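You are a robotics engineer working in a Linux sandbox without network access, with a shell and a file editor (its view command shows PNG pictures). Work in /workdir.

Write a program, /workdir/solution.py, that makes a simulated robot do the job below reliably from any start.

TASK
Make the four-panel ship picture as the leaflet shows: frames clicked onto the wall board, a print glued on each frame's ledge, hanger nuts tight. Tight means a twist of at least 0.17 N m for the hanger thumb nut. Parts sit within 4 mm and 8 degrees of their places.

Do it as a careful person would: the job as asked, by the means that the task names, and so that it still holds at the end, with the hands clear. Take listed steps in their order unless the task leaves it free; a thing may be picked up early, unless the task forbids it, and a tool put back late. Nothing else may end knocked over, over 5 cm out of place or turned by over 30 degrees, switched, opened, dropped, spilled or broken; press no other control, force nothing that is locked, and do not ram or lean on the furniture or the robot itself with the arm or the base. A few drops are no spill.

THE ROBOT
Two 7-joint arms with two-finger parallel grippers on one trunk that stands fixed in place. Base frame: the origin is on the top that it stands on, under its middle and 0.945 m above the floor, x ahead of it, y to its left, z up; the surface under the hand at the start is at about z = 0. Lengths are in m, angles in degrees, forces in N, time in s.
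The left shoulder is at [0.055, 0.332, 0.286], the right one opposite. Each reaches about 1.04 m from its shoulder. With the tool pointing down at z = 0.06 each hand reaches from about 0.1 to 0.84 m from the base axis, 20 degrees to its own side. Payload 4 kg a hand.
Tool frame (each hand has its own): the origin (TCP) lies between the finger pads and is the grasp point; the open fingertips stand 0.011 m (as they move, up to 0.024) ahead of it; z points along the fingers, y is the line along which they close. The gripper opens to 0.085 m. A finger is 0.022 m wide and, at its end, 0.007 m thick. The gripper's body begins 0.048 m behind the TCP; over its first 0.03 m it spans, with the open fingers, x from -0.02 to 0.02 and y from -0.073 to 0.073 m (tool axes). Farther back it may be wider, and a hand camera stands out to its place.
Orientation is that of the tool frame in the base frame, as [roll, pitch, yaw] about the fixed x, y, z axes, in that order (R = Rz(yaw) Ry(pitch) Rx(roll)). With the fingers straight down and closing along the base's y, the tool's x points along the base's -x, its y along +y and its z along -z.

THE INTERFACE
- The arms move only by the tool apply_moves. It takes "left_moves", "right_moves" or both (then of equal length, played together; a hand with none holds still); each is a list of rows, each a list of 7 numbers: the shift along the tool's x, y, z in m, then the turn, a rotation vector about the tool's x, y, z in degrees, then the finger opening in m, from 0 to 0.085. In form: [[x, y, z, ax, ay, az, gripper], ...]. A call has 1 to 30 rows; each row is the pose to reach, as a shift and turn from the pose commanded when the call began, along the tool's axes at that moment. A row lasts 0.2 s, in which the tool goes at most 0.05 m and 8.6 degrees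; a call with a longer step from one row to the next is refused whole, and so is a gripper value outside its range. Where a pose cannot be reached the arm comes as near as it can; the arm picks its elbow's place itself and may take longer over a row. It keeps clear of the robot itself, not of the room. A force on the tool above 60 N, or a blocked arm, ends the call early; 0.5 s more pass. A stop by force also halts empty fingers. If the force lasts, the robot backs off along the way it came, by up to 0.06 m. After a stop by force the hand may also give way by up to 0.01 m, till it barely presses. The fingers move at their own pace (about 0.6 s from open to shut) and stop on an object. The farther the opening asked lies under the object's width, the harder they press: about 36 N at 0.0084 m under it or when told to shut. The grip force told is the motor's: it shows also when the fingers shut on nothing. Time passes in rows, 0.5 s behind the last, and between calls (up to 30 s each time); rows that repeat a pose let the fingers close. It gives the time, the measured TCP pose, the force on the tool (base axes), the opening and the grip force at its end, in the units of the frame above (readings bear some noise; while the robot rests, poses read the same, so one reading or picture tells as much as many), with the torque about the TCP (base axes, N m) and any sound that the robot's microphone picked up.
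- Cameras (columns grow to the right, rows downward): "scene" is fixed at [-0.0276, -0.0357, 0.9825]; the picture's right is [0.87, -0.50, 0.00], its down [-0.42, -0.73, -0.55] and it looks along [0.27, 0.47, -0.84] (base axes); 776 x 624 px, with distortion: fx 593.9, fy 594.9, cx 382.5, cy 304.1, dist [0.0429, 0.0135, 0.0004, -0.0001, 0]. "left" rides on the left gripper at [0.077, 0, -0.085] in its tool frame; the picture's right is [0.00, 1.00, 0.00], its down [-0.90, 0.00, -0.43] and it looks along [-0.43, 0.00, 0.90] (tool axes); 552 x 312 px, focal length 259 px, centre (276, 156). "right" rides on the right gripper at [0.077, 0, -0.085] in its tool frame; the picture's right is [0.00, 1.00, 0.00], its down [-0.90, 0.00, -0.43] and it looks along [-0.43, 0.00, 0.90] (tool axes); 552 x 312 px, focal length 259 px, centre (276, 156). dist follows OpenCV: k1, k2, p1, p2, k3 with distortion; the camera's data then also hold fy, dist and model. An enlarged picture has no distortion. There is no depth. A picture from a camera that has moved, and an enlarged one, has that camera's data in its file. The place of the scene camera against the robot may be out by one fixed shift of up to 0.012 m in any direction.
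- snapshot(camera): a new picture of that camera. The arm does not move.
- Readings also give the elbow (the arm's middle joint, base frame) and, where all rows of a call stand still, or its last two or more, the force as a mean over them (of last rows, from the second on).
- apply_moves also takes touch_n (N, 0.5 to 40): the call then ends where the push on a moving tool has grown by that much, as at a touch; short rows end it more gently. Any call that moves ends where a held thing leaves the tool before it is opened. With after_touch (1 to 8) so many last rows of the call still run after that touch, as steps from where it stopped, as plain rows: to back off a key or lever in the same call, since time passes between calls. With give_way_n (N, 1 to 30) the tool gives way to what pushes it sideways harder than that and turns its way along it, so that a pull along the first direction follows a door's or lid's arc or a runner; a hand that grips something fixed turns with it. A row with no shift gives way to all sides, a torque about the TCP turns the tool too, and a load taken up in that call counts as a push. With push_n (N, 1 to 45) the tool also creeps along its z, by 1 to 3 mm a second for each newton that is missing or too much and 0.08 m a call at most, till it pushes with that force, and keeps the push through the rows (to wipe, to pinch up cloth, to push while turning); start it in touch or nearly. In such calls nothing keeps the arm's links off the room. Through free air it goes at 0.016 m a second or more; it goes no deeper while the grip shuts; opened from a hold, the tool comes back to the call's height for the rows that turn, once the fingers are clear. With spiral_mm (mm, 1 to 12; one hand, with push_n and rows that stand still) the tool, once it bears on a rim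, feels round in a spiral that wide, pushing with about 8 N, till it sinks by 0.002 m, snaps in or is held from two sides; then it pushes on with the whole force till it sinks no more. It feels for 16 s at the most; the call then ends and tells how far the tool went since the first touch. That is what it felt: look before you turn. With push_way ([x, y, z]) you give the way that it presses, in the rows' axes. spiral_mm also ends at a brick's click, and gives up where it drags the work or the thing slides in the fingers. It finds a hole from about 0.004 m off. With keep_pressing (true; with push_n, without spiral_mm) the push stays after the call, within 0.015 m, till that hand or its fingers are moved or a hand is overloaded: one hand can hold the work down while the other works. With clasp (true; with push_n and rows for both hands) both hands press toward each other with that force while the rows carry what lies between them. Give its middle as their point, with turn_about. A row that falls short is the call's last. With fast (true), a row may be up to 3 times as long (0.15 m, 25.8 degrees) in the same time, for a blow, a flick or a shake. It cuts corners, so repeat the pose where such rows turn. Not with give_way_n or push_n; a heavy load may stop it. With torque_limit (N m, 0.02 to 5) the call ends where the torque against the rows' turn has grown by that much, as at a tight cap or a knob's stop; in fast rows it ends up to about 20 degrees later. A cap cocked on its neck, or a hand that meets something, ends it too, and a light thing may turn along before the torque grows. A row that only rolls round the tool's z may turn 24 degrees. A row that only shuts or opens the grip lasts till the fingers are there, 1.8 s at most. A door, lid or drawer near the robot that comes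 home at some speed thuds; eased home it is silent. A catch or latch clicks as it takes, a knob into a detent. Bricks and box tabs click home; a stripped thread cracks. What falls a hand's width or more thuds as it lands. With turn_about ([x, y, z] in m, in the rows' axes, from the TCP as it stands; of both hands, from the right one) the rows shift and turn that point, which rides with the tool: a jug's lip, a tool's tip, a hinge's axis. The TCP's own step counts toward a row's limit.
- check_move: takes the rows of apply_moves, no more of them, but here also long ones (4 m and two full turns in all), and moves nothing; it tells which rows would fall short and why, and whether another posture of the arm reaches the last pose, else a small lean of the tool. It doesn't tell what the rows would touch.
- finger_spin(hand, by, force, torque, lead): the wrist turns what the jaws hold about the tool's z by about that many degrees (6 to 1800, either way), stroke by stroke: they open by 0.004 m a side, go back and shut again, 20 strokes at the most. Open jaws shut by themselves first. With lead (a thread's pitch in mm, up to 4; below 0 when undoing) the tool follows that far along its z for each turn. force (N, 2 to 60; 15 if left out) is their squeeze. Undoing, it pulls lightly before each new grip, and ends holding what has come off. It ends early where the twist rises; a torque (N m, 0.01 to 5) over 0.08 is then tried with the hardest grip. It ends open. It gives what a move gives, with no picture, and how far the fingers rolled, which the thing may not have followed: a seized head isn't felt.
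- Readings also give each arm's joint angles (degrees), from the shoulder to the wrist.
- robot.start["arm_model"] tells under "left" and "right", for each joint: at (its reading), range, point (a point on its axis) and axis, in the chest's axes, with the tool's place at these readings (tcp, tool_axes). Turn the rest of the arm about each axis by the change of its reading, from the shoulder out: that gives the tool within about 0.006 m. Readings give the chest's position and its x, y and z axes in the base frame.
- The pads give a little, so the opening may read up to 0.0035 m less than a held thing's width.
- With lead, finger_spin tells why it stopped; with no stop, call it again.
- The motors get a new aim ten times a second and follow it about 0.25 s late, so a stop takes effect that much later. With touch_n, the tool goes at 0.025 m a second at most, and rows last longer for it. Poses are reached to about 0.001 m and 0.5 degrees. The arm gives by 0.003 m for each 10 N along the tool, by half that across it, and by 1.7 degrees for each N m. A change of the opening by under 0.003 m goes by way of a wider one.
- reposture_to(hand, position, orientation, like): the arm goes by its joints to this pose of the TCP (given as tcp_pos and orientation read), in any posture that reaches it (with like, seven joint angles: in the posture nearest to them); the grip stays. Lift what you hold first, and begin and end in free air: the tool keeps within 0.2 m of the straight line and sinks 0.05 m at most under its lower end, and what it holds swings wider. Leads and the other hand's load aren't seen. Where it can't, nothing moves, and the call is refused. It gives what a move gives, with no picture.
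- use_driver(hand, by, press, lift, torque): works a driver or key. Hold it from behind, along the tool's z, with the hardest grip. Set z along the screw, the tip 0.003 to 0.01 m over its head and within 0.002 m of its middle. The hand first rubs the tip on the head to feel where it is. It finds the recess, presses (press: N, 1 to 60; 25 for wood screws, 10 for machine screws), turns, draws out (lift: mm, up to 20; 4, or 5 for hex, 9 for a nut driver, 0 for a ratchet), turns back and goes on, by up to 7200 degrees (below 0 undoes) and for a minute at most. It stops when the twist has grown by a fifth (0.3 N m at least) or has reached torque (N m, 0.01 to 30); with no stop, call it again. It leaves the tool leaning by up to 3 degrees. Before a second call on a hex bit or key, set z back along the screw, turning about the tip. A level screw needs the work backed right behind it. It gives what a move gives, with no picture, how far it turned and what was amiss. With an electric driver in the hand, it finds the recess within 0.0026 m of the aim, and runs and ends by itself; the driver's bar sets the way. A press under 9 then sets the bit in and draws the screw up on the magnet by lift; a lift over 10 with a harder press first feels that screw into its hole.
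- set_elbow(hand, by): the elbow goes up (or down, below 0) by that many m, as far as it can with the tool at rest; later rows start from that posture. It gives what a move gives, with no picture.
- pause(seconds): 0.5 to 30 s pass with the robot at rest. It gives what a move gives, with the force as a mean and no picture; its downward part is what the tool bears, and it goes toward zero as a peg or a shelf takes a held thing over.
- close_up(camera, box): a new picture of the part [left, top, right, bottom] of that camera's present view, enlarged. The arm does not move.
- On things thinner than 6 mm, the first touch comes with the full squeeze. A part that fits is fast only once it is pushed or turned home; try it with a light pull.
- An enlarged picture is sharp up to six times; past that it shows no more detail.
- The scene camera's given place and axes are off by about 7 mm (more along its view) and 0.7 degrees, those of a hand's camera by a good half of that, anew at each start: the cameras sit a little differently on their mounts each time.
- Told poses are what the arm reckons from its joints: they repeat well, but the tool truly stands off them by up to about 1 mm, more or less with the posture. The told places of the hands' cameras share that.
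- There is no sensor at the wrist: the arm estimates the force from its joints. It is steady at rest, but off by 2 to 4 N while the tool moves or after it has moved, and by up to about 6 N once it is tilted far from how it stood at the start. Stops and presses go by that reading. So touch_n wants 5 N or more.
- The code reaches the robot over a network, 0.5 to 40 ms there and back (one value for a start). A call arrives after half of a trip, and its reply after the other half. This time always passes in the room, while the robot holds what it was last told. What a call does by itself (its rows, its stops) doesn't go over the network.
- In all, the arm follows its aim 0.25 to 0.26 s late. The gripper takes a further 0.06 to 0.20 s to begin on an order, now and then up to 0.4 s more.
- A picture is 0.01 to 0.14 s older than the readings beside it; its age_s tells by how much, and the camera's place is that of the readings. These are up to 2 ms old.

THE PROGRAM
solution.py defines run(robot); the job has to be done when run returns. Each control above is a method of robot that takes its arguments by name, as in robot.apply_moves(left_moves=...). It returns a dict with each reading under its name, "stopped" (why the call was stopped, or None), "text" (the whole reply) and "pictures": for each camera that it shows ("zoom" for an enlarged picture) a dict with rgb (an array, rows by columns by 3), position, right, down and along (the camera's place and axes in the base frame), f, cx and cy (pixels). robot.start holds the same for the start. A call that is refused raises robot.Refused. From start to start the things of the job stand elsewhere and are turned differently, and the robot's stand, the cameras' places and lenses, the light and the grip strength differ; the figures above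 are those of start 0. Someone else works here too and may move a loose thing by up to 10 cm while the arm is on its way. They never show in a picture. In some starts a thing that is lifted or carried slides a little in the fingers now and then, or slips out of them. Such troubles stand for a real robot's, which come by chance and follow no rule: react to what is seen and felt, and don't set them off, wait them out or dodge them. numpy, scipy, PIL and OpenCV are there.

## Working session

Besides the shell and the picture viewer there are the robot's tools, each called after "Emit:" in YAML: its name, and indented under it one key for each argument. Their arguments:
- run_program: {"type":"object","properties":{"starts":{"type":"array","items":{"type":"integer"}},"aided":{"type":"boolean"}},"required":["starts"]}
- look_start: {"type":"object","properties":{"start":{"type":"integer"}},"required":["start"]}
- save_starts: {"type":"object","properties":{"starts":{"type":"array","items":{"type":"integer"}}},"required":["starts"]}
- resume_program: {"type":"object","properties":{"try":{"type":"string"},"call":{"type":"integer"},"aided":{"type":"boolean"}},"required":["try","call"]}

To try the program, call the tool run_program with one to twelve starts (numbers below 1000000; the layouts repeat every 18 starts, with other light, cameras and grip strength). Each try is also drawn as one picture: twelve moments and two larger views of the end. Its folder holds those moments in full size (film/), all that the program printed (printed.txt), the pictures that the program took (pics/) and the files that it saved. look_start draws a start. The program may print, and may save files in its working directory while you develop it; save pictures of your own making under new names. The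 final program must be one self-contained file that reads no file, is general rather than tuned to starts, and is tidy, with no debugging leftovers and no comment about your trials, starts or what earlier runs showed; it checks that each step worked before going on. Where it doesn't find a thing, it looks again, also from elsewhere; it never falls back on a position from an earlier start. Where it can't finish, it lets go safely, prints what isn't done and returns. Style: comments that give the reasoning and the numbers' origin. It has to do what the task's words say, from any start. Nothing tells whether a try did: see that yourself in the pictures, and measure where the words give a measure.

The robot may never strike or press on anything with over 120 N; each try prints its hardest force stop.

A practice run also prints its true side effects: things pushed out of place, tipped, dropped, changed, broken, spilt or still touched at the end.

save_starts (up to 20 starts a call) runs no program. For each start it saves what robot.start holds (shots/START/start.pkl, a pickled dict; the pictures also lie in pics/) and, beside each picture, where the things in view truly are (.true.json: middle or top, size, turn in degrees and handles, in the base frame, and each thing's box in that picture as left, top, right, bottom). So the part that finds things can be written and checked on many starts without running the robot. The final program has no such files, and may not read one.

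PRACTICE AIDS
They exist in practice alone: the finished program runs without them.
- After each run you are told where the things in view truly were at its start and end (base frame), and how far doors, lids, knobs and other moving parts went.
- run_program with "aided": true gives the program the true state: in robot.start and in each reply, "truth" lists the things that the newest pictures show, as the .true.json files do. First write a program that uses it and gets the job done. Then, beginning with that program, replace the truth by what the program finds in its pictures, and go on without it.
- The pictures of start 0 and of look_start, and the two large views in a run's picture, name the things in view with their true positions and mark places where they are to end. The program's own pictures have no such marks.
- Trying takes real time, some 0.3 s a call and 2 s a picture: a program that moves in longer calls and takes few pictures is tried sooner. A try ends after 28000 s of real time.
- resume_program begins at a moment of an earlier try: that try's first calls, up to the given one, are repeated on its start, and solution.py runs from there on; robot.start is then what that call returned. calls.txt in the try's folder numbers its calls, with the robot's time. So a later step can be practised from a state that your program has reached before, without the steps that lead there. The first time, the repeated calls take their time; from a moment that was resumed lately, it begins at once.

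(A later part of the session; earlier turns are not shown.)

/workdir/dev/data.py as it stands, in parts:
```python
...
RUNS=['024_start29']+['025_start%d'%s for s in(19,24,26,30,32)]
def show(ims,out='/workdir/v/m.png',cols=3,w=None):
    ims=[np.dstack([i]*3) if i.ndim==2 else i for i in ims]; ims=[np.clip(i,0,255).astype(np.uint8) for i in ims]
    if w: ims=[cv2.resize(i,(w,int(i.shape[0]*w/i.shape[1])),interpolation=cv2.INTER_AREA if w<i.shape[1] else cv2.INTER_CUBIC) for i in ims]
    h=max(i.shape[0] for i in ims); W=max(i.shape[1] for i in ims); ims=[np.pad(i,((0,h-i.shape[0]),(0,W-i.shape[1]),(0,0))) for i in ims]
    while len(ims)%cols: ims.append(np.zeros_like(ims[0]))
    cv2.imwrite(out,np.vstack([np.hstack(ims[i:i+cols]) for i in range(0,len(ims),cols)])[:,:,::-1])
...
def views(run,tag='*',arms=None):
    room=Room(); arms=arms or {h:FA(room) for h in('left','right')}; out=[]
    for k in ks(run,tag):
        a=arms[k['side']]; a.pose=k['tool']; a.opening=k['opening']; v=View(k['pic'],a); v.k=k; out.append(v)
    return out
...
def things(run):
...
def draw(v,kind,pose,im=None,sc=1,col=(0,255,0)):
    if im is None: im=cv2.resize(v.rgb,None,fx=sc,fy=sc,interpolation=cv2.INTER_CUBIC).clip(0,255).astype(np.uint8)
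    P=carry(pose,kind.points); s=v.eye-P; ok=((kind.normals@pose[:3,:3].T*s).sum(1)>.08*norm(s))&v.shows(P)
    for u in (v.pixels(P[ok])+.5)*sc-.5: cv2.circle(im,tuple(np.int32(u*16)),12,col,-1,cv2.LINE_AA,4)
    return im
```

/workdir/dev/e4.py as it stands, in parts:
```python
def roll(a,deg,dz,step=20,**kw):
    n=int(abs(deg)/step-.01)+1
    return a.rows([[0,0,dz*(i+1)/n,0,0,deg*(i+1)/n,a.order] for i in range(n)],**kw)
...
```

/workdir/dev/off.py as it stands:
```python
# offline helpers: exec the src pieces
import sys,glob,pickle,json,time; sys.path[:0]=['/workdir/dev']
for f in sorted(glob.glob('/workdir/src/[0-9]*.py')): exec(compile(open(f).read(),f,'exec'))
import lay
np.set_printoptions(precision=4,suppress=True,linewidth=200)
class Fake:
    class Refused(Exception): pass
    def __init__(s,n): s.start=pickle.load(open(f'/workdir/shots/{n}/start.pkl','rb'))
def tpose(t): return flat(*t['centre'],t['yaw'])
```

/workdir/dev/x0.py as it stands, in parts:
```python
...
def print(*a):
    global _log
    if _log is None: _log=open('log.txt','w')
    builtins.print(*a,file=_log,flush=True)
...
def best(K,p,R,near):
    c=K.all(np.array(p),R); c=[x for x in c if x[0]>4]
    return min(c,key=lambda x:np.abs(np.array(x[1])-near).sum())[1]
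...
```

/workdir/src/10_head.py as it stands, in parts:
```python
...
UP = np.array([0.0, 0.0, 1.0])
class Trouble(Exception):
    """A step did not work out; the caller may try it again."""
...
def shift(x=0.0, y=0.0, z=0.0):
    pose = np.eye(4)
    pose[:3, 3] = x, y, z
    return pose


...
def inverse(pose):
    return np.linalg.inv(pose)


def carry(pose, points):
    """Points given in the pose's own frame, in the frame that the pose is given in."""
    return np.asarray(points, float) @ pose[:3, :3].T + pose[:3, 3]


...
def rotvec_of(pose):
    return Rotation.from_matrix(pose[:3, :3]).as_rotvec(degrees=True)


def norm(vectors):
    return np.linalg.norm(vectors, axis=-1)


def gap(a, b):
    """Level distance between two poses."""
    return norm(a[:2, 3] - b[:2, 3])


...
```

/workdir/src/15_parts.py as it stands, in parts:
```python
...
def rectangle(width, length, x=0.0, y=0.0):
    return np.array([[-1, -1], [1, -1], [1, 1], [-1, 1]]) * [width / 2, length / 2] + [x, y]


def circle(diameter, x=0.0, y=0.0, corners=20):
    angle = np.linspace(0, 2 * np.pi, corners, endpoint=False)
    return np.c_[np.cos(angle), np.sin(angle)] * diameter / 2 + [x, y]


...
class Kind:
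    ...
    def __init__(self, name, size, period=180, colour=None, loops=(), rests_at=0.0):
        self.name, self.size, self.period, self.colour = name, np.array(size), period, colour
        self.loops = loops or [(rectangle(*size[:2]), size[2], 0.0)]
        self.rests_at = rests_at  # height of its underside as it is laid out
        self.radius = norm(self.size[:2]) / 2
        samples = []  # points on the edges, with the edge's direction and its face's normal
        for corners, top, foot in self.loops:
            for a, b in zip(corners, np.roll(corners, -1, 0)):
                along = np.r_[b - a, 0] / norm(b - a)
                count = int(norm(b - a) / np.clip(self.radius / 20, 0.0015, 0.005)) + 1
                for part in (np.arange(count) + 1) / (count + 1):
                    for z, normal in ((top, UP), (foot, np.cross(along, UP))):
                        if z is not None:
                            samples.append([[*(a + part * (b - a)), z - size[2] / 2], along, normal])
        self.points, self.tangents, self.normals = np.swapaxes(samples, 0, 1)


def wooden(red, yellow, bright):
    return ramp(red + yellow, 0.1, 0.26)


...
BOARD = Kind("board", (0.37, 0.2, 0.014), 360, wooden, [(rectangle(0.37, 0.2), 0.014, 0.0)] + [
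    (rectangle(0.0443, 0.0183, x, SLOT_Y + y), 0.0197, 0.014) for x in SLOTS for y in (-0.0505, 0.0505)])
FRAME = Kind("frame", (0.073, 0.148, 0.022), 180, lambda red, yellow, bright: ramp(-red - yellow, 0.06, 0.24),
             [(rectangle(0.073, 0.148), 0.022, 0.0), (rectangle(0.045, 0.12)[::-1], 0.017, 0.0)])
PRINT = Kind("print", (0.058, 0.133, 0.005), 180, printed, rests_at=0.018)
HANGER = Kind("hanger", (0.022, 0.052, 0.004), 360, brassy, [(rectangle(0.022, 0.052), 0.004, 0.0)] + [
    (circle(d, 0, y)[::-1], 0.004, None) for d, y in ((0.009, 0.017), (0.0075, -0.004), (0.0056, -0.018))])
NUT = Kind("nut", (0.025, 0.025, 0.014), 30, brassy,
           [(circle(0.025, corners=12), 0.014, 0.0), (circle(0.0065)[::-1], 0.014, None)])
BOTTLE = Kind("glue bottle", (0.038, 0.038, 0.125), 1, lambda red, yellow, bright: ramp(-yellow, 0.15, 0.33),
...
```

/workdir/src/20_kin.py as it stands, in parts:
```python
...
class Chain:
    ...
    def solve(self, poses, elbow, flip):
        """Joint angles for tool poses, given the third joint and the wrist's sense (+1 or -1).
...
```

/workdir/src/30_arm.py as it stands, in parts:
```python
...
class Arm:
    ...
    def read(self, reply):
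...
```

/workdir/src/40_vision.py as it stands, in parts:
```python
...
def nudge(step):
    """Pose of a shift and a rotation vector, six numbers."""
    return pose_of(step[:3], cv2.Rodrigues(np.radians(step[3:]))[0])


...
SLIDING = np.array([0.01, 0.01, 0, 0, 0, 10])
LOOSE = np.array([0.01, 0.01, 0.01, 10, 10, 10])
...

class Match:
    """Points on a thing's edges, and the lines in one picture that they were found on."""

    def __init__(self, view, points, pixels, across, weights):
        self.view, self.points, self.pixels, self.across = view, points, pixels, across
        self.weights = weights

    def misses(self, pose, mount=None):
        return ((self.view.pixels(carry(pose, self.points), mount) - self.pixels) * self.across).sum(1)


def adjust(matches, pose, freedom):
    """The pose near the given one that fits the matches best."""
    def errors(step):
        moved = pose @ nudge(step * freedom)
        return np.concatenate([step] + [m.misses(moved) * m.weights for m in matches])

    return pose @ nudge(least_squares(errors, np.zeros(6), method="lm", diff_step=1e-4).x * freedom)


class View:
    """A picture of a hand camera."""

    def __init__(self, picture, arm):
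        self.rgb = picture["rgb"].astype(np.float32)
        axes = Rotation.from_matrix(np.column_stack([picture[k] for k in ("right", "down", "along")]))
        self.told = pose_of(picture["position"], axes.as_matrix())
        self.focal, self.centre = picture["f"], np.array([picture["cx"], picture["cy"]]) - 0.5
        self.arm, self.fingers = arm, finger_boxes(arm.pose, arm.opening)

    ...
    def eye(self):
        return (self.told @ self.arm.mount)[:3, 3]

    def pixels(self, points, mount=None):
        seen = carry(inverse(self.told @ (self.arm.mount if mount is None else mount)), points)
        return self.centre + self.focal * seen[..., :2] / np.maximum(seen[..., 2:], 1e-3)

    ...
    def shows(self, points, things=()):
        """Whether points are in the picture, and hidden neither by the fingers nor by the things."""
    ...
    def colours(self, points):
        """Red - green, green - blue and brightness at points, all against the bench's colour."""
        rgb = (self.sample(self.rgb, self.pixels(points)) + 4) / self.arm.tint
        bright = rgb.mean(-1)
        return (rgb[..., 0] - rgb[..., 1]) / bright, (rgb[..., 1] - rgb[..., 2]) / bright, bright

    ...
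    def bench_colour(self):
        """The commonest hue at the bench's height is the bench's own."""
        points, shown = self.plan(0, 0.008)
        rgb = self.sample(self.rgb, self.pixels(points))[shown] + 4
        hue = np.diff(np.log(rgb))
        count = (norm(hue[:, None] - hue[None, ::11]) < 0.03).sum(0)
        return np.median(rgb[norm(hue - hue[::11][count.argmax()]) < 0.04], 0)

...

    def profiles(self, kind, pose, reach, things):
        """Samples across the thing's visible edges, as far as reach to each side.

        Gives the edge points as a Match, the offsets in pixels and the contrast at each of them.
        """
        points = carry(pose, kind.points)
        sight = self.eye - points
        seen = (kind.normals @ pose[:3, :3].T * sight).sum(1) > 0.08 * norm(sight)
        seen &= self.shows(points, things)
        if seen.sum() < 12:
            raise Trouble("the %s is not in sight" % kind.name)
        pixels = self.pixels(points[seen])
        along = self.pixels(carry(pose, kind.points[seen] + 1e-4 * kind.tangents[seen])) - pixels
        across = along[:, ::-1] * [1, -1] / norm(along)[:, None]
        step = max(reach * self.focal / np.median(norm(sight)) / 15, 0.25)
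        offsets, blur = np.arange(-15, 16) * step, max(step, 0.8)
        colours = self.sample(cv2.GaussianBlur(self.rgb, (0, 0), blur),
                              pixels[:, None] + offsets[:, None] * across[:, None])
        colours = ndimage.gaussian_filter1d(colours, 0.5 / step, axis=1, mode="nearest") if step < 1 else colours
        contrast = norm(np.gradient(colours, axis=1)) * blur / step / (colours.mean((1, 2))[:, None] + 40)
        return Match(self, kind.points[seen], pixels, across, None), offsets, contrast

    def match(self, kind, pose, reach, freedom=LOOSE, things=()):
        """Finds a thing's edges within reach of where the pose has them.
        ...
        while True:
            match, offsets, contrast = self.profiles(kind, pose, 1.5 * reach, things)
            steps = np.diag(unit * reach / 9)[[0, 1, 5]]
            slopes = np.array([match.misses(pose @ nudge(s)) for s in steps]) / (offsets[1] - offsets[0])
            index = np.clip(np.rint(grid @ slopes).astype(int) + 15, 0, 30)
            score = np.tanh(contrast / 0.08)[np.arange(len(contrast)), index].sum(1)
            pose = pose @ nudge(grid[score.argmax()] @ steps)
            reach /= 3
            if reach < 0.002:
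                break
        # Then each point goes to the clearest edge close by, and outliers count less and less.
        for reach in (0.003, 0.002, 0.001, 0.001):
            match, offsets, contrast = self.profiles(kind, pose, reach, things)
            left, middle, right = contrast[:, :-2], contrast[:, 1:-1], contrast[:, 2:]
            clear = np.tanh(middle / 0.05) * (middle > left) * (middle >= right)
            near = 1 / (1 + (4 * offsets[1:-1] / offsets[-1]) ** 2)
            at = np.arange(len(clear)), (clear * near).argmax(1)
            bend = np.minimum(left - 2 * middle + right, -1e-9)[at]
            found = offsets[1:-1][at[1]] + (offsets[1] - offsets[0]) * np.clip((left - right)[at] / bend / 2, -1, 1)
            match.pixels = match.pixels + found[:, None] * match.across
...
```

```bash
cd /workdir; cat > /tmp/f.py <<'E'
exec(open('/workdir/dev/data.py').read())
def calib(groups):
    sig=np.array([.005,.005,.005,.6,.6,.6]); fr=np.array([.01,.01,.001,.1,.1,5])
    def err(u):
        m=nudge(u[:6]*sig); return np.concatenate([u]+[x.misses(p@nudge(u[6+6*i:12+6*i]*fr),m)*x.weights for i,(p,ms) in enumerate(groups) for x in ms])
    s=least_squares(err,np.zeros(6+6*len(groups)),method='lm'); return s.x[:6]*sig,np.sqrt((s.fun**2).sum())
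def near(v,T):
    c=v.eye+(v.told[:3,:3]@[(275.5-v.centre[0])/v.focal,(155.5-v.centre[1])/v.focal,1])*.2
    tag=v.k['tag'].rstrip('Z'); return min([t for t in T if tag in t.name and 'rest' not in t.name],key=lambda t:gap(t.pose,shift(*c)))
if __name__=='__main__':
  ims=[]
  for r in RUNS:
    T=things(r); V=[v for v in views(r) if v.k['side']=='left']; B=[t for t in T if t.kind is BOARD][0]; arm=V[0].arm
    for it in range(2):
        ms=[v.match(BOARD,B.pose,.012 if it==0 else .004) for v in V if v.k['tag']=='board']
        m,e=calib([(B.pose,[x[0] for x in ms])]); arm.mount=nudge(m)
    print(r,(m*[1e3,1e3,1e3,1,1,1]).round(2),round(e,1),[round(x[2],2) for x in ms])
    G={}
    for v in V:
        if v.k['tag'].endswith('Z') and not(r=='024_start29' and v is V[-1]):
            t=near(v,T); x=v.match(t.kind,t.pose,.005); G.setdefault(t,[]).append(x)
            if r==sys.argv[1]: ims.append(draw(v,t.kind,x[1]))
    m2,e=calib([(B.pose,[x[0] for x in ms])]+[(t.pose,[x[0] for x in g]) for t,g in G.items() if t.kind in(FRAME,PRINT,NUT)]); print('   all      ',(m2*[1e3,1e3,1e3,1,1,1]).round(2),round(e,1))
    if r in sys.argv[1:]:
      for t,g in G.items():
        p=adjust([x[0] for x in g],t.pose,LOOSE); d=lambda p:np.r_[(p[:3,3]-t.pose[:3,3])*1e3,rotvec_of(inverse(t.pose)@p)].round(1).tolist()
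        print('   ',t.name[-12:],[round(x[2],2) for x in g],'joint',d(p),'z single',[d(x[1])[2] for x in g])
  show(ims,cols=4,w=460)
E
python3 /tmp/f.py 025_start26 024_start29 025_start24
```

```text
024_start29 [ 2.13 -1.99 -3.35  0.13  0.01 -0.06] 6.5 [np.float64(0.91), np.float64(0.9), np.float64(0.83), np.float64(0.91)]
   all       [ 2.55 -0.52 -2.59  0.47 -0.1   0.38] 21.1
    ll box frame [np.float64(0.91), np.float64(0.74)] joint [0.4, -0.6, -0.7, -0.1, -0.2, -0.2] z single [-1.9, -0.5]
    ll box frame [np.float64(0.63), np.float64(0.75)] joint [0.6, 0.4, -0.6, -0.3, 0.7, 0.2] z single [-0.6, 0.1]
     wall hanger [np.float64(0.75), np.float64(0.61)] joint [1.4, 0.4, 0.4, 8.0, 4.9, -0.4] z single [-1.4, 2.9]
     wall hanger [np.float64(0.8), np.float64(0.77)] joint [0.7, -0.4, -0.7, -0.3, -6.7, 0.2] z single [-2.0, -2.0]
    er thumb nut [np.float64(1.0), np.float64(1.0)] joint [0.2, -0.2, -0.6, -0.0, -2.8, 0.3] z single [0.9, 2.3]
     glue bottle [np.float64(0.83), np.float64(1.0)] joint [-0.2, -0.2, -1.1, 0.1, -0.5, -4.0] z single [1.8, 1.0]
    bow print [np.float64(0.92)] joint [0.1, 0.6, 0.2, -0.3, -0.1, -0.5] z single [0.2]
    rock print [np.float64(0.9)] joint [0.2, -0.7, -0.5, -0.1, -0.4, -0.5] z single [-0.5]
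    wave print [np.float64(0.95)] joint [-0.3, 0.3, 0.2, -0.3, 0.1, -0.5] z single [0.2]
    stern print [np.float64(0.9)] joint [-0.3, -0.3, 0.6, -0.4, 0.2, -0.5] z single [0.6]
    er thumb nut [np.float64(0.97)] joint [-0.2, -0.4, 1.6, -1.0, -2.3, -0.3] z single [1.6]
025_start19 [ 1.47  0.9  -1.57  0.04  0.12 -0.14] 5.9 [np.float64(0.87), np.float64(0.93), np.float64(0.92), np.float64(0.92)]
   all       [ 1.71  0.14 -0.49 -0.03 -0.09  0.62] 17.5
025_start24 [ 1.15 -0.27 -6.74 -0.13 -0.35  0.2 ] 12.2 [np.float64(0.92), np.float64(0.7), np.float64(0.89), np.float64(0.71)]
   all       [ 1.17 -0.8  -6.77 -0.06 -0.43  0.4 ] 22.0
    ll box frame [np.float64(0.97), np.float64(0.82)] joint [1.0, 0.1, -1.6, 0.3, 0.9, 0.3] z single [-1.7, -1.3]
    ll box frame [np.float64(0.94), np.float64(0.8)] joint [0.7, -0.4, -0.8, -0.4, 0.2, -0.5] z single [-0.9, -1.0]
     wall hanger [np.float64(0.75), np.float64(0.7)] joint [1.3, 0.2, 2.4, -3.4, 11.6, -0.1] z single [-5.3, 0.9]
     wall hanger [np.float64(0.93), np.float64(0.86)] joint [1.1, -0.0, 0.5, 0.5, 3.3, -0.0] z single [-1.1, -2.9]
    er thumb nut [np.float64(1.0), np.float64(1.0)] joint [0.6, 1.1, 1.6, 4.6, -2.4, -0.3] z single [0.9, 1.0]
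    er thumb nut [np.float64(1.0), np.float64(1.0)] joint [0.8, 0.8, 1.5, 2.7, 3.2, -0.2] z single [-0.6, 1.6]
     glue bottle [np.float64(0.86), np.float64(1.0)] joint [-0.1, 0.9, -0.4, 0.7, 0.1, 0.3] z single [0.4, -0.2]
    bow print [np.float64(0.99)] joint [1.2, 0.2, -0.7, 0.1, 0.2, 0.1] z single [-0.7]
    rock print [np.float64(0.99)] joint [0.7, 0.4, -0.3, -0.1, -0.3, 0.0] z single [-0.3]
    wave print [np.float64(0.99)] joint [0.6, 0.5, -0.1, -0.1, -0.3, 0.1] z single [-0.1]
    stern print [np.float64(0.99)] joint [0.6, 1.1, -0.3, -0.2, 0.3, 0.1] z single [-0.3]
025_start26 [ 2.56  2.63  1.69 -0.24 -0.1  -0.06] 6.1 [np.float64(0.79), np.float64(0.87), np.float64(0.92), np.float64(0.87)]
   all       [ 2.58  3.42  2.87 -0.02 -0.02 -0.16] 20.2
    ll box frame [np.float64(0.86), np.float64(0.86)] joint [-0.6, 0.2, -0.1, -0.6, -0.0, 0.1] z single [-0.6, -0.3]
    ll box frame [np.float64(0.82), np.float64(0.73)] joint [0.3, 0.2, 0.0, -0.6, 0.5, 0.1] z single [-0.2, 0.4]
     wall hanger [np.float64(0.95), np.float64(0.96)] joint [0.1, 0.2, 0.8, 1.1, -5.1, 0.4] z single [-1.8, -0.7]
     wall hanger [np.float64(0.93), np.float64(0.74)] joint [0.0, 0.1, -1.4, -0.2, -4.8, 0.6] z single [-3.0, -1.3]
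    er thumb nut [np.float64(0.92), np.float64(1.0)] joint [0.1, 0.2, 1.4, -0.8, 0.6, -0.2] z single [1.9, 2.1]
     glue bottle [np.float64(0.8), np.float64(1.0)] joint [-0.7, -0.3, -0.4, 0.3, -0.3, -2.5] z single [2.8, 1.6]
    rock print [np.float64(0.92)] joint [0.9, 0.0, -1.3, -0.6, -2.1, 0.3] z single [-1.3]
    bow print [np.float64(0.97)] joint [-0.1, -0.3, -0.1, -0.1, 0.1, 0.4] z single [-0.1]
    stern print [np.float64(0.9)] joint [0.2, 0.0, -0.9, -0.7, -2.0, 0.3] z single [-0.9]
    wave print [np.float64(0.99)] joint [-0.4, -0.2, 0.2, -0.4, 0.0, 0.3] z single [0.2]
    er thumb nut [np.float64(1.0), np.float64(1.0)] joint [-0.6, -0.3, 0.9, 1.7, 2.3, -0.1] z single [1.2, 2.6]
025_start30 [ 0.15  2.76 -4.13 -0.19  0.17  0.18] 6.7 [np.float64(0.93), np.float64(0.95), np.float64(0.96), np.float64(0.94)]
   all       [-2.43  3.22 -3.71 -0.22  1.08 -1.66] 18.5
025_start32 [-1.01 -1.27  0.06  0.19 -0.1   0.04] 5.4 [np.float64(0.92), np.float64(0.9), np.float64(0.83), np.float64(0.9)]
   all       [-0.37 -0.77  0.8   0.39 -0.29  0.53] 20.2
```

View /workdir/v/m.png

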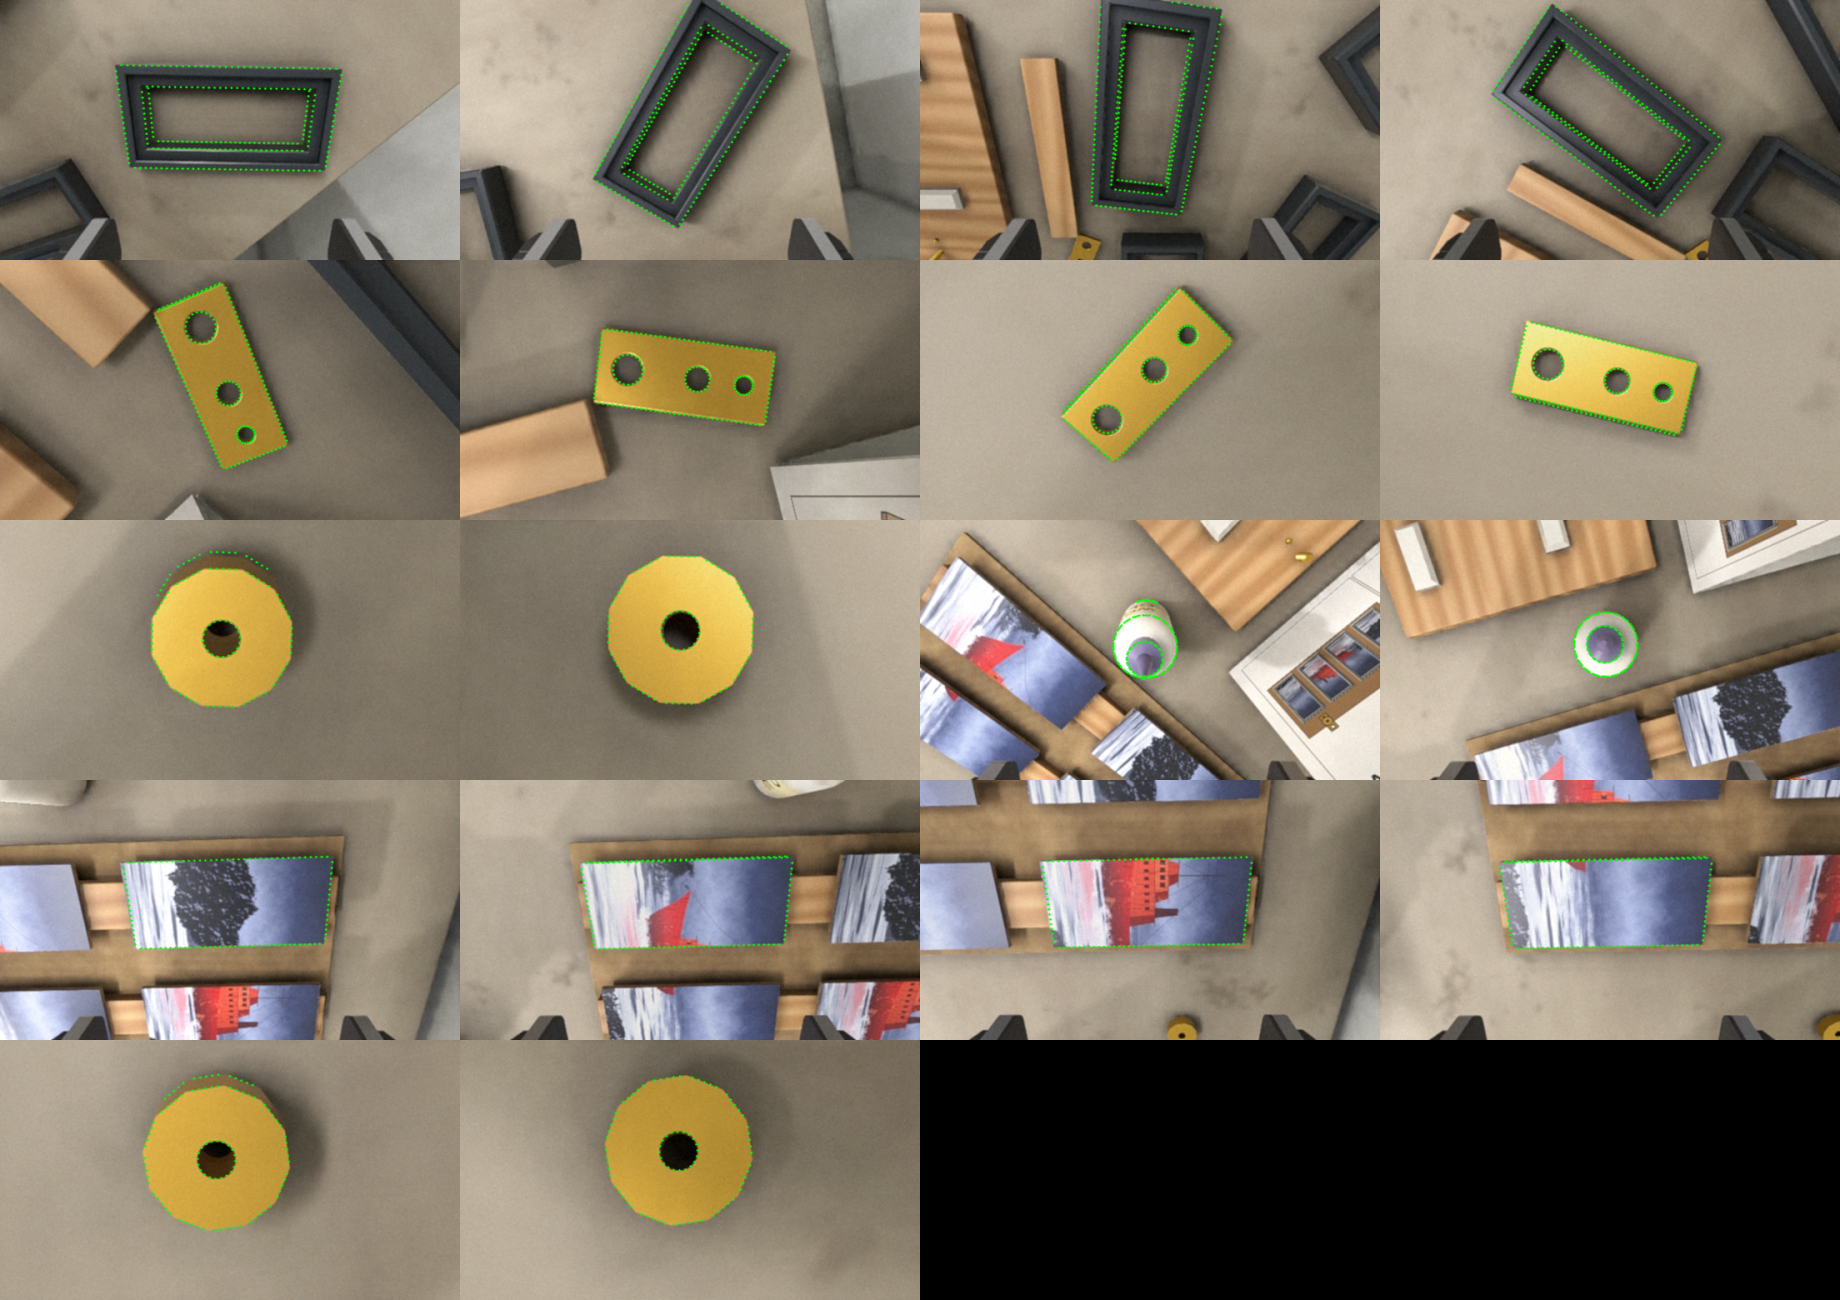

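```bash
cd /workdir; python3 - <<'E'
s=open('src/15_parts.py').read()
a=s.index("        samples = []"); b=s.index("def wooden")
s=s[:a]+'''        samples = []  # points on the edges; the edge's direction; the way to the side face's other edge
        for corners, top, foot in self.loops:
            for a, b in zip(corners, np.roll(corners, -1, 0)):
                along = np.r_[b - a, 0] / norm(b - a)
                count = int(norm(b - a) / np.clip(self.radius / 20, 0.0015, 0.005)) + 1
                for part in (np.arange(count) + 1) / (count + 1):
                    for z, other in [(top, top)] if foot is None else [(top, foot), (foot, top)]:
                        samples.append([[*(a + part * (b - a)), z - size[2] / 2], along, UP * (other - z)])
        self.points, self.tangents, self.sides = np.swapaxes(samples, 0, 1)


'''+s[b:]
open('src/15_parts.py','w').write(s)
s=open('src/40_vision.py').read()
a=s.index("    def profiles"); b=s.index("        pixels = self.pixels(points[seen])")
s=s[:a]+'''    def edges(self, kind, pose, things):
        """Which of the kind's edge points show. The two edges of a thin side face run together."""
        points = carry(pose, kind.points)
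        sight = carry(inverse(pose), self.eye) - kind.points
        facing = (np.cross(kind.tangents, UP) * sight).sum(1) / norm(sight)
        side = facing * norm(kind.sides) * self.focal / norm(sight)  # its width in pixels
        return ((side > 2.5) | (side < 0.6) & (kind.sides[:, 2] <= 0)) & self.shows(points, things)

    def profiles(self, kind, pose, reach, things):
        """Samples across the thing's visible edges, as far as reach to each side.

        Gives the edge points as a Match, the offsets in pixels and the contrast at each of them.
        """
        points, seen = carry(pose, kind.points), self.edges(kind, pose, things)
        if seen.sum() < 12:
            raise Trouble("the %s is not in sight" % kind.name)
'''+s[b:]
s=s.replace("step = max(reach * self.focal / np.median(norm(sight)) / 15, 0.25)","scale = self.focal / np.median(norm(points[seen] - self.eye))\n        step = max(reach * scale / 15, 0.25)")
s=s.replace("return Match(self, kind.points[seen], pixels, across, None), offsets, contrast","return Match(self, kind.points[seen], pixels, across, scale), offsets, contrast")
a=s.index("class Match"); b=s.index("class View")
s=s[:a]+'''class Match:
    """Points on a thing's edges, and the lines in one picture that they were found on."""

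    def __init__(self, view, points, pixels, across, scale):
        self.view, self.points, self.pixels, self.across = view, points, pixels, across
        self.scale = scale  # pixels a metre
        self.weights = np.ones(len(points))

    def misses(self, pose, mount=None):
        return ((self.view.pixels(carry(pose, self.points), mount) - self.pixels) * self.across).sum(1)

    def errors(self, pose, mount=None):
        """Weighted misses. The arm's own error shifts a whole picture by some 0.3 mm: that is let off."""
        errors = self.misses(pose, mount) * self.weights
        slopes = self.across * self.weights[:, None] * 0.0003 * self.scale
        slip = np.linalg.solve(slopes.T @ slopes + np.eye(2), slopes.T @ errors)
        return np.r_[errors - slopes @ slip, slip]


def adjust(matches, pose, freedom):
    """The pose near the given one that fits the matches best."""
    def errors(step):
        moved = pose @ nudge(step * freedom)
        return np.concatenate([step] + [m.errors(moved) for m in matches])

    return pose @ nudge(least_squares(errors, np.zeros(6), method="lm").x * freedom)


'''+s[b:]
open('src/40_vision.py','w').write(s)
s=open('dev/data.py').read()
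s=s.replace("s=v.eye-P; ok=((kind.normals@pose[:3,:3].T*s).sum(1)>.08*norm(s))&v.shows(P)","ok=v.edges(kind,pose,())")
open('dev/data.py','w').write(s)
s=open('/tmp/f.py').read().replace("x.misses(p@nudge(u[6+6*i:12+6*i]*fr),m)*x.weights","x.errors(p@nudge(u[6+6*i:12+6*i]*fr),m)").replace("round(x[2],2)","round(float(x[2]),2)")
open('/tmp/f.py','w').write(s)
E
cat > /tmp/g.py <<'E'
__name__='x'; exec(open('/tmp/f.py').read())
from collections import defaultdict
D=defaultdict(list); Z=defaultdict(list); ims=[]
for r in RUNS:
    T=things(r); V=[v for v in views(r) if v.k['side']=='left']; B=[t for t in T if t.kind is BOARD][0]; arm=V[0].arm
    for it in range(2):
        ms=[v.match(BOARD,B.pose,.012 if it==0 else .004) for v in V if v.k['tag']=='board']
        m,e=calib([(B.pose,[x[0] for x in ms])]); arm.mount=nudge(m)
    G={}
    for v in V:
        if v.k['tag'].endswith('Z') and not(r=='024_start29' and v is V[-1]):
            t=near(v,T); x=v.match(t.kind,t.pose,.005); G.setdefault(t,[]).append(x)
            if t.t['tilt']<2:
                x2=v.match(t.kind,t.pose,.005,SLIDING); D[t.kind].append((x2[0],x2[1]))
                if t.kind is HANGER and len(ims)<6: ims.append(draw(v,t.kind,x2[1],sc=2)[100:524,250:850])
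    for t,g in G.items():
        p=adjust([x[0] for x in g],t.pose,LOOSE); tl=lambda p:np.degrees(np.arccos(p[2,2]))
        if t.t['tilt']<2: Z[t.kind].append([(p[2,3]-t.pose[2,3])*1e3,tl(p),(g[0][1][2,3]-t.pose[2,3])*1e3,tl(g[0][1]),min(x[2] for x in g)])
        else: print('tilted',t.t['tilt'],tl(p),p[2,3])
for k,z in Z.items(): z=np.array(z); print(k.name,len(z),'z,tilt joint; z,tilt single; share: mean',z.mean(0).round(2),'sd',z.std(0).round(2),'max',np.abs(z).max(0).round(1),'min share',z[:,4].min().round(2))
for k in(HANGER,NUT,FRAME,PRINT):
    # mean miss per loop/side, in mm (positive = found edge lies outside the model's)
    rows=defaultdict(list)
    for m,p in D[k]:
        e=m.misses(p)/m.scale*1e3; w=m.weights>.5*np.median(m.weights)
        idx=[np.abs(k.points-q).sum(1).argmin() for q in m.points]; n=np.cross(k.tangents[idx],UP)
        for q,nn,ee,ww in zip(m.points,n,e,w):
            li=np.argmin([np.abs([cv2.pointPolygonTest(np.float32(l[0]*1e3),tuple(q[:2]*1e3),True)]) for l in k.loops])
            if ww: rows[(int(li),round(q[2]*1e3),int(np.round(np.degrees(np.arctan2(nn[1],nn[0]))/90)%4))].append(ee)
    print(k.name,{kk:round(float(np.median(v)),2) for kk,v in sorted(rows.items()) if len(v)>15})
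show(ims,cols=3)
E
python3 /tmp/g.py
```

```text
tilted 12 8.497066181699562 0.0050955970823397334
frame 12 z,tilt joint; z,tilt single; share: mean [-0.24  0.73 -0.35  0.75  0.82] sd [0.46 0.48 0.56 0.49 0.08] max [1.5 1.7 1.7 2.1 0.9] min share 0.62
hanger 11 z,tilt joint; z,tilt single; share: mean [-0.79  2.56 -0.31  2.23  0.86] sd [0.7  1.25 1.69 1.16 0.09] max [1.7 4.6 3.1 4.3 1. ] min share 0.65
nut 11 z,tilt joint; z,tilt single; share: mean [1.84 2.21 1.26 2.36 0.99] sd [0.42 1.3  0.76 1.11 0.03] max [2.4 3.6 2.4 3.5 1. ] min share 0.92
glue bottle 6 z,tilt joint; z,tilt single; share: mean [0.88 0.57 2.13 0.85 0.85] sd [0.34 0.08 0.5  0.1  0.03] max [1.5 0.7 3.1 1.  0.9] min share 0.82
print 20 z,tilt joint; z,tilt single; share: mean [0.6  1.11 0.6  1.12 0.97] sd [0.36 1.1  0.36 1.11 0.02] max [1.2 3.7 1.2 3.8 1. ] min share 0.91
hanger {(0, -2, 2): -0.52, (0, 2, 0): -0.01, (0, 2, 1): -0.08, (0, 2, 2): -0.09, (0, 2, 3): -0.08, (1, 2, 0): -0.04, (1, 2, 1): -0.06, (1, 2, 2): -0.04, (1, 2, 3): -0.17, (2, 2, 0): 0.04, (2, 2, 1): 0.0, (2, 2, 2): -0.03, (2, 2, 3): -0.03, (3, 2, 0): 0.08, (3, 2, 1): -0.0, (3, 2, 2): 0.01, (3, 2, 3): 0.11}
nut {(0, -7, 0): -0.07, (0, -7, 1): -0.1, (0, -7, 2): 0.01, (0, -7, 3): -0.02, (0, 7, 0): 0.09, (0, 7, 1): 0.0, (0, 7, 2): 0.02, (0, 7, 3): 0.08, (1, 7, 0): 0.01, (1, 7, 1): -0.05, (1, 7, 2): -0.03, (1, 7, 3): -0.01}
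frame {(0, -11, 0): -0.13, (0, 11, 0): -0.01, (0, 11, 1): -0.06, (0, 11, 2): 0.01, (0, 11, 3): -0.08, (1, -11, 0): -0.17, (1, -11, 1): -0.51, (1, -11, 2): -0.26, (1, -11, 3): -0.48, (1, 6, 0): 0.09, (1, 6, 1): 0.06, (1, 6, 2): -0.03, (1, 6, 3): 0.05}
print {(0, 2, 0): 0.09, (0, 2, 1): 0.21, (0, 2, 2): 0.13, (0, 2, 3): -0.03}
```

View /workdir/v/m.png

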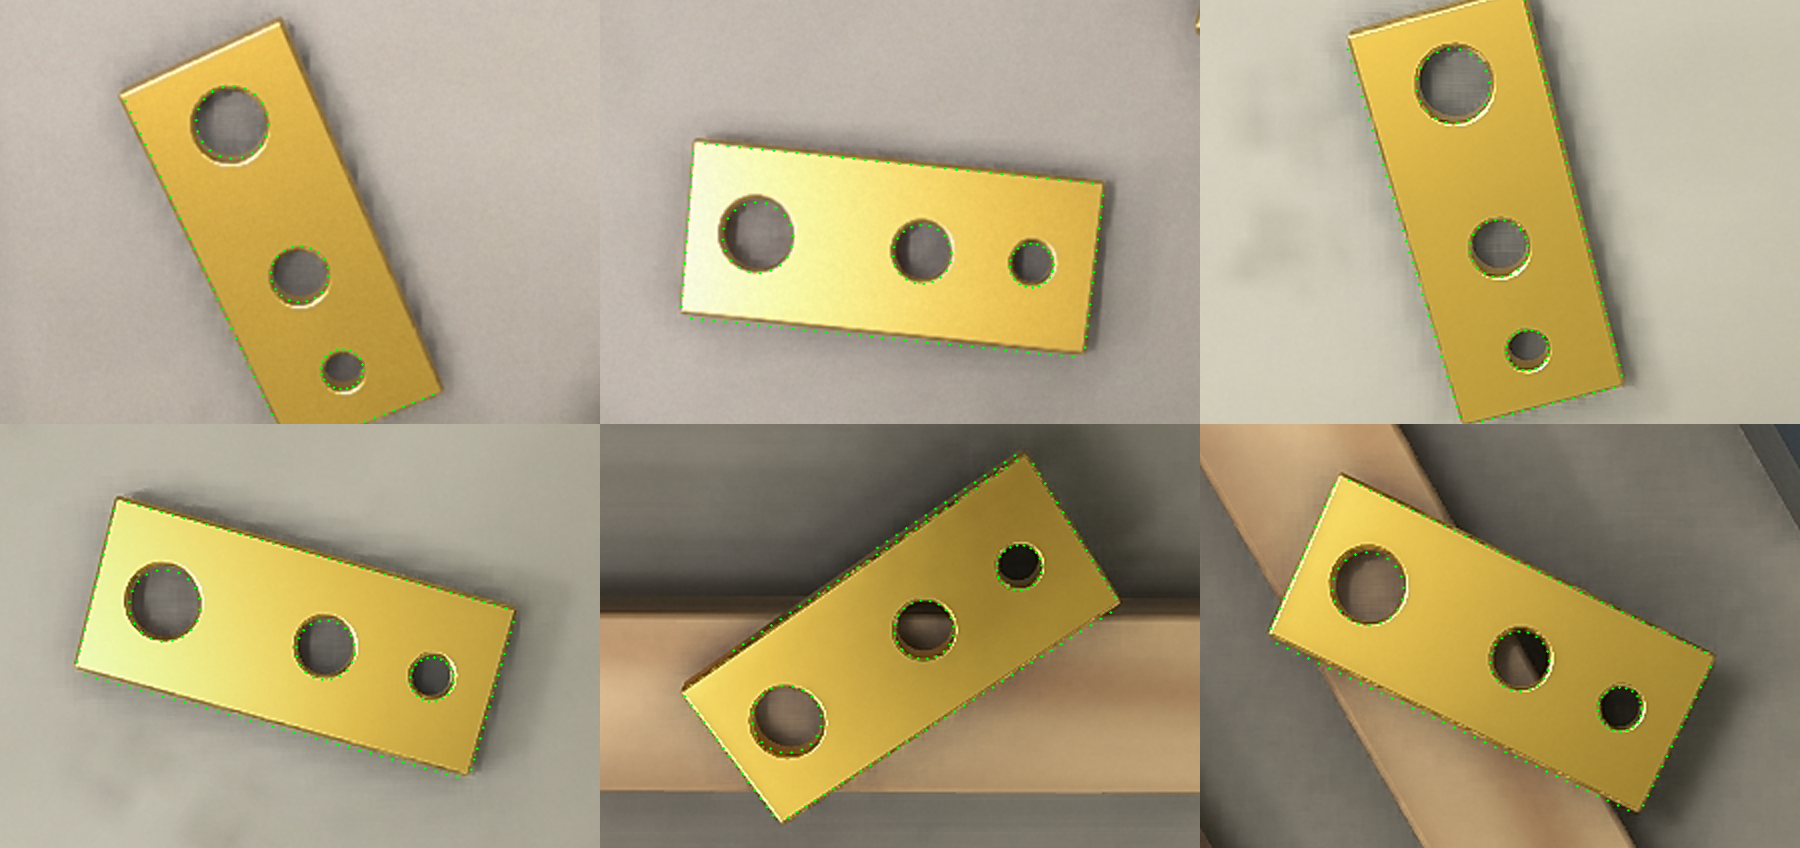

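```bash
cd /workdir; python3 - <<'E'
s=open('src/15_parts.py').read()
s=s.replace("[(rectangle(0.022, 0.052), 0.004, 0.0)]","[(rectangle(0.022, 0.052), 0.0037, 0.0004)]").replace("[::-1], 0.004, None) for d, y","[::-1], 0.0037, 0.0004) for d, y").replace("circle(0.025, corners=12)","circle(0.0252, corners=12)")
open('src/15_parts.py','w').write(s)
s=open('src/40_vision.py').read()
s=s.replace("            if reach < 0.002:\n","            if reach < max(0.001, 1.5 / match.scale):\n").replace("for reach in (0.003, 0.002, 0.001, 0.001):","for reach in (0.002, 0.001, 0.001, 0.0005):")
open('src/40_vision.py','w').write(s)
E
python3 /tmp/g.py
```

```text
tilted 12 9.657382613969473 0.0054180190445338675
frame 12 z,tilt joint; z,tilt single; share: mean [-0.22  0.62 -0.4   0.8   0.82] sd [0.41 0.47 0.57 0.5  0.08] max [1.3 1.7 1.7 2.  0.9] min share 0.63
hanger 11 z,tilt joint; z,tilt single; share: mean [-0.77  2.1   0.37  2.06  0.89] sd [0.53 1.47 1.45 1.37 0.07] max [1.6 4.4 2.8 4.3 1. ] min share 0.72
nut 11 z,tilt joint; z,tilt single; share: mean [0.43 1.35 0.22 1.27 0.92] sd [0.24 0.93 0.38 1.02 0.06] max [1.  3.3 1.  3.3 1. ] min share 0.84
glue bottle 6 z,tilt joint; z,tilt single; share: mean [0.93 0.56 2.13 0.84 0.85] sd [0.39 0.07 0.49 0.12 0.02] max [1.6 0.6 3.2 1.  0.9] min share 0.82
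print 20 z,tilt joint; z,tilt single; share: mean [0.63 1.05 0.63 1.06 0.98] sd [0.36 1.07 0.36 1.08 0.02] max [1.2 3.8 1.2 3.9 1. ] min share 0.93
hanger {(0, 2, 0): 0.0, (0, 2, 1): -0.04, (0, 2, 2): -0.05, (0, 2, 3): -0.04, (1, 2, 0): -0.02, (1, 2, 1): -0.03, (1, 2, 2): -0.05, (1, 2, 3): -0.2, (2, 2, 0): 0.1, (2, 2, 1): 0.01, (2, 2, 2): -0.02, (2, 2, 3): -0.01, (3, -2, 1): 0.02, (3, 2, 0): 0.09, (3, 2, 1): -0.07, (3, 2, 2): 0.05, (3, 2, 3): 0.15}
nut {(0, -7, 0): 0.04, (0, -7, 2): 0.04, (0, -7, 3): 0.04, (0, 7, 0): 0.03, (0, 7, 1): 0.01, (0, 7, 2): -0.0, (0, 7, 3): 0.03, (1, 7, 0): -0.03, (1, 7, 1): -0.08, (1, 7, 2): -0.08, (1, 7, 3): -0.05}
frame {(0, -11, 0): -0.14, (0, 11, 0): -0.01, (0, 11, 1): -0.07, (0, 11, 2): 0.01, (0, 11, 3): -0.08, (1, -11, 0): -0.23, (1, -11, 1): -0.52, (1, -11, 2): -0.26, (1, -11, 3): -0.46, (1, 6, 0): 0.07, (1, 6, 1): 0.04, (1, 6, 2): -0.01, (1, 6, 3): 0.05}
print {(0, 2, 0): 0.09, (0, 2, 1): 0.2, (0, 2, 2): 0.13, (0, 2, 3): -0.01}
```

```bash
cd /workdir; cat dev/e4.py; grep -n "def GR" -A4 dev/e3.py; cat > /tmp/h.py <<'E'
exec(open('/workdir/dev/data.py').read())
from collections import defaultdict
R=defaultdict(list)
for r in RUNS:
    T=things(r)
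    for v in views(r):
        if v.k['tag']=='survey' and abs(v.eye[1]-[t for t in T if t.kind is BOARD][0].pose[1,3])<.62: v.arm.tint=v.bench_colour()
        for t in T:
            if t.kind is PRINT and v.shows(carry(t.pose,PRINT.points)).mean()>.9:
                m,p,s=v.match(PRINT,t.pose,.008,SLIDING)
                if s<.7: continue
                x,y=np.meshgrid(np.linspace(-.025,.025,13),np.linspace(-.06,.06,30)); red,yel,br=v.colours(carry(p,np.dstack([x,y,0*x+.0025])))
                R[t.name].append([(red>.2).mean(),np.median(br[11:18])/np.median(br[20:]),np.median(br[11:18])/np.median(br[:8]),np.median(yel[:8])-np.median(yel[-8:]),np.median(yel[11:18])/np.median(yel[20:])])
for n,a in R.items(): a=np.array(a); print(n,len(a),a.min(0).round(2),np.median(a,0).round(2),a.max(0).round(2))
E
python3 /tmp/h.py
```

```text
def roll(a,deg,dz,step=20,**kw):
    n=int(abs(deg)/step-.01)+1
    return a.rows([[0,0,dz*(i+1)/n,0,0,deg*(i+1)/n,a.order] for i in range(n)],**kw)
def run(robot):
    robot,room,L,R=setup(robot); L.order=.034
    def show(s): log('     ',s,'yaw %.1f'%yaw_of(L.pose),'aim %.1f'%yaw_of(L.aim),robot.last['left_ft_torque'])
    roll(L,-105,0); show('back')
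    for i in range(16):
        L.grip(.018); st=roll(L,150,.0004,torque_limit=.15); show('turn')
        if st: break
        L.grip(.034); roll(L,-150,0); show('back')
        if i%5==0: tr2(L,'nut')
    tr2(L,'nut'); L.grip(.034); L.line(shift(.4085,.62,L.aim[2,3])@DOWN); show('mid'); L.grip(0); show('grip')
    for i in range(10):
        roll(L,3,0); show('step'); tr2(L,'nut'); tr(robot,'board')
1:def GR(r,t,low,w,mid): 
2-    h=low+.011*abs(np.sin(np.radians(t)))
3-    return shift(z=mid)@turn('z',r)@turn('y',t)@DOWN@shift(z=(mid-h)/np.cos(np.radians(t))-tip_ahead(w))
4-def run(robot):
5-    robot,room,L,R=setup(robot); room.leaflet=flat(.4365,.455,0,0)
wave print 35 [0.   1.39 0.62 0.11 0.65] [0.01 1.49 0.76 0.27 0.76] [0.01 1.58 0.9  0.39 0.91]
rock print 30 [0.   0.51 0.26 0.2  0.44] [0.   0.58 0.31 0.24 0.58] [0.   0.96 0.43 0.36 0.68]
bow print 36 [0.08 1.13 0.55 0.24 0.64] [0.1  1.39 0.67 0.28 0.71] [0.13 1.78 0.76 0.4  0.8 ]
stern print 35 [0.26 1.03 0.54 0.23 0.1 ] [0.28 1.13 0.56 0.25 0.17] [0.3  1.36 0.7  0.36 0.26]
```

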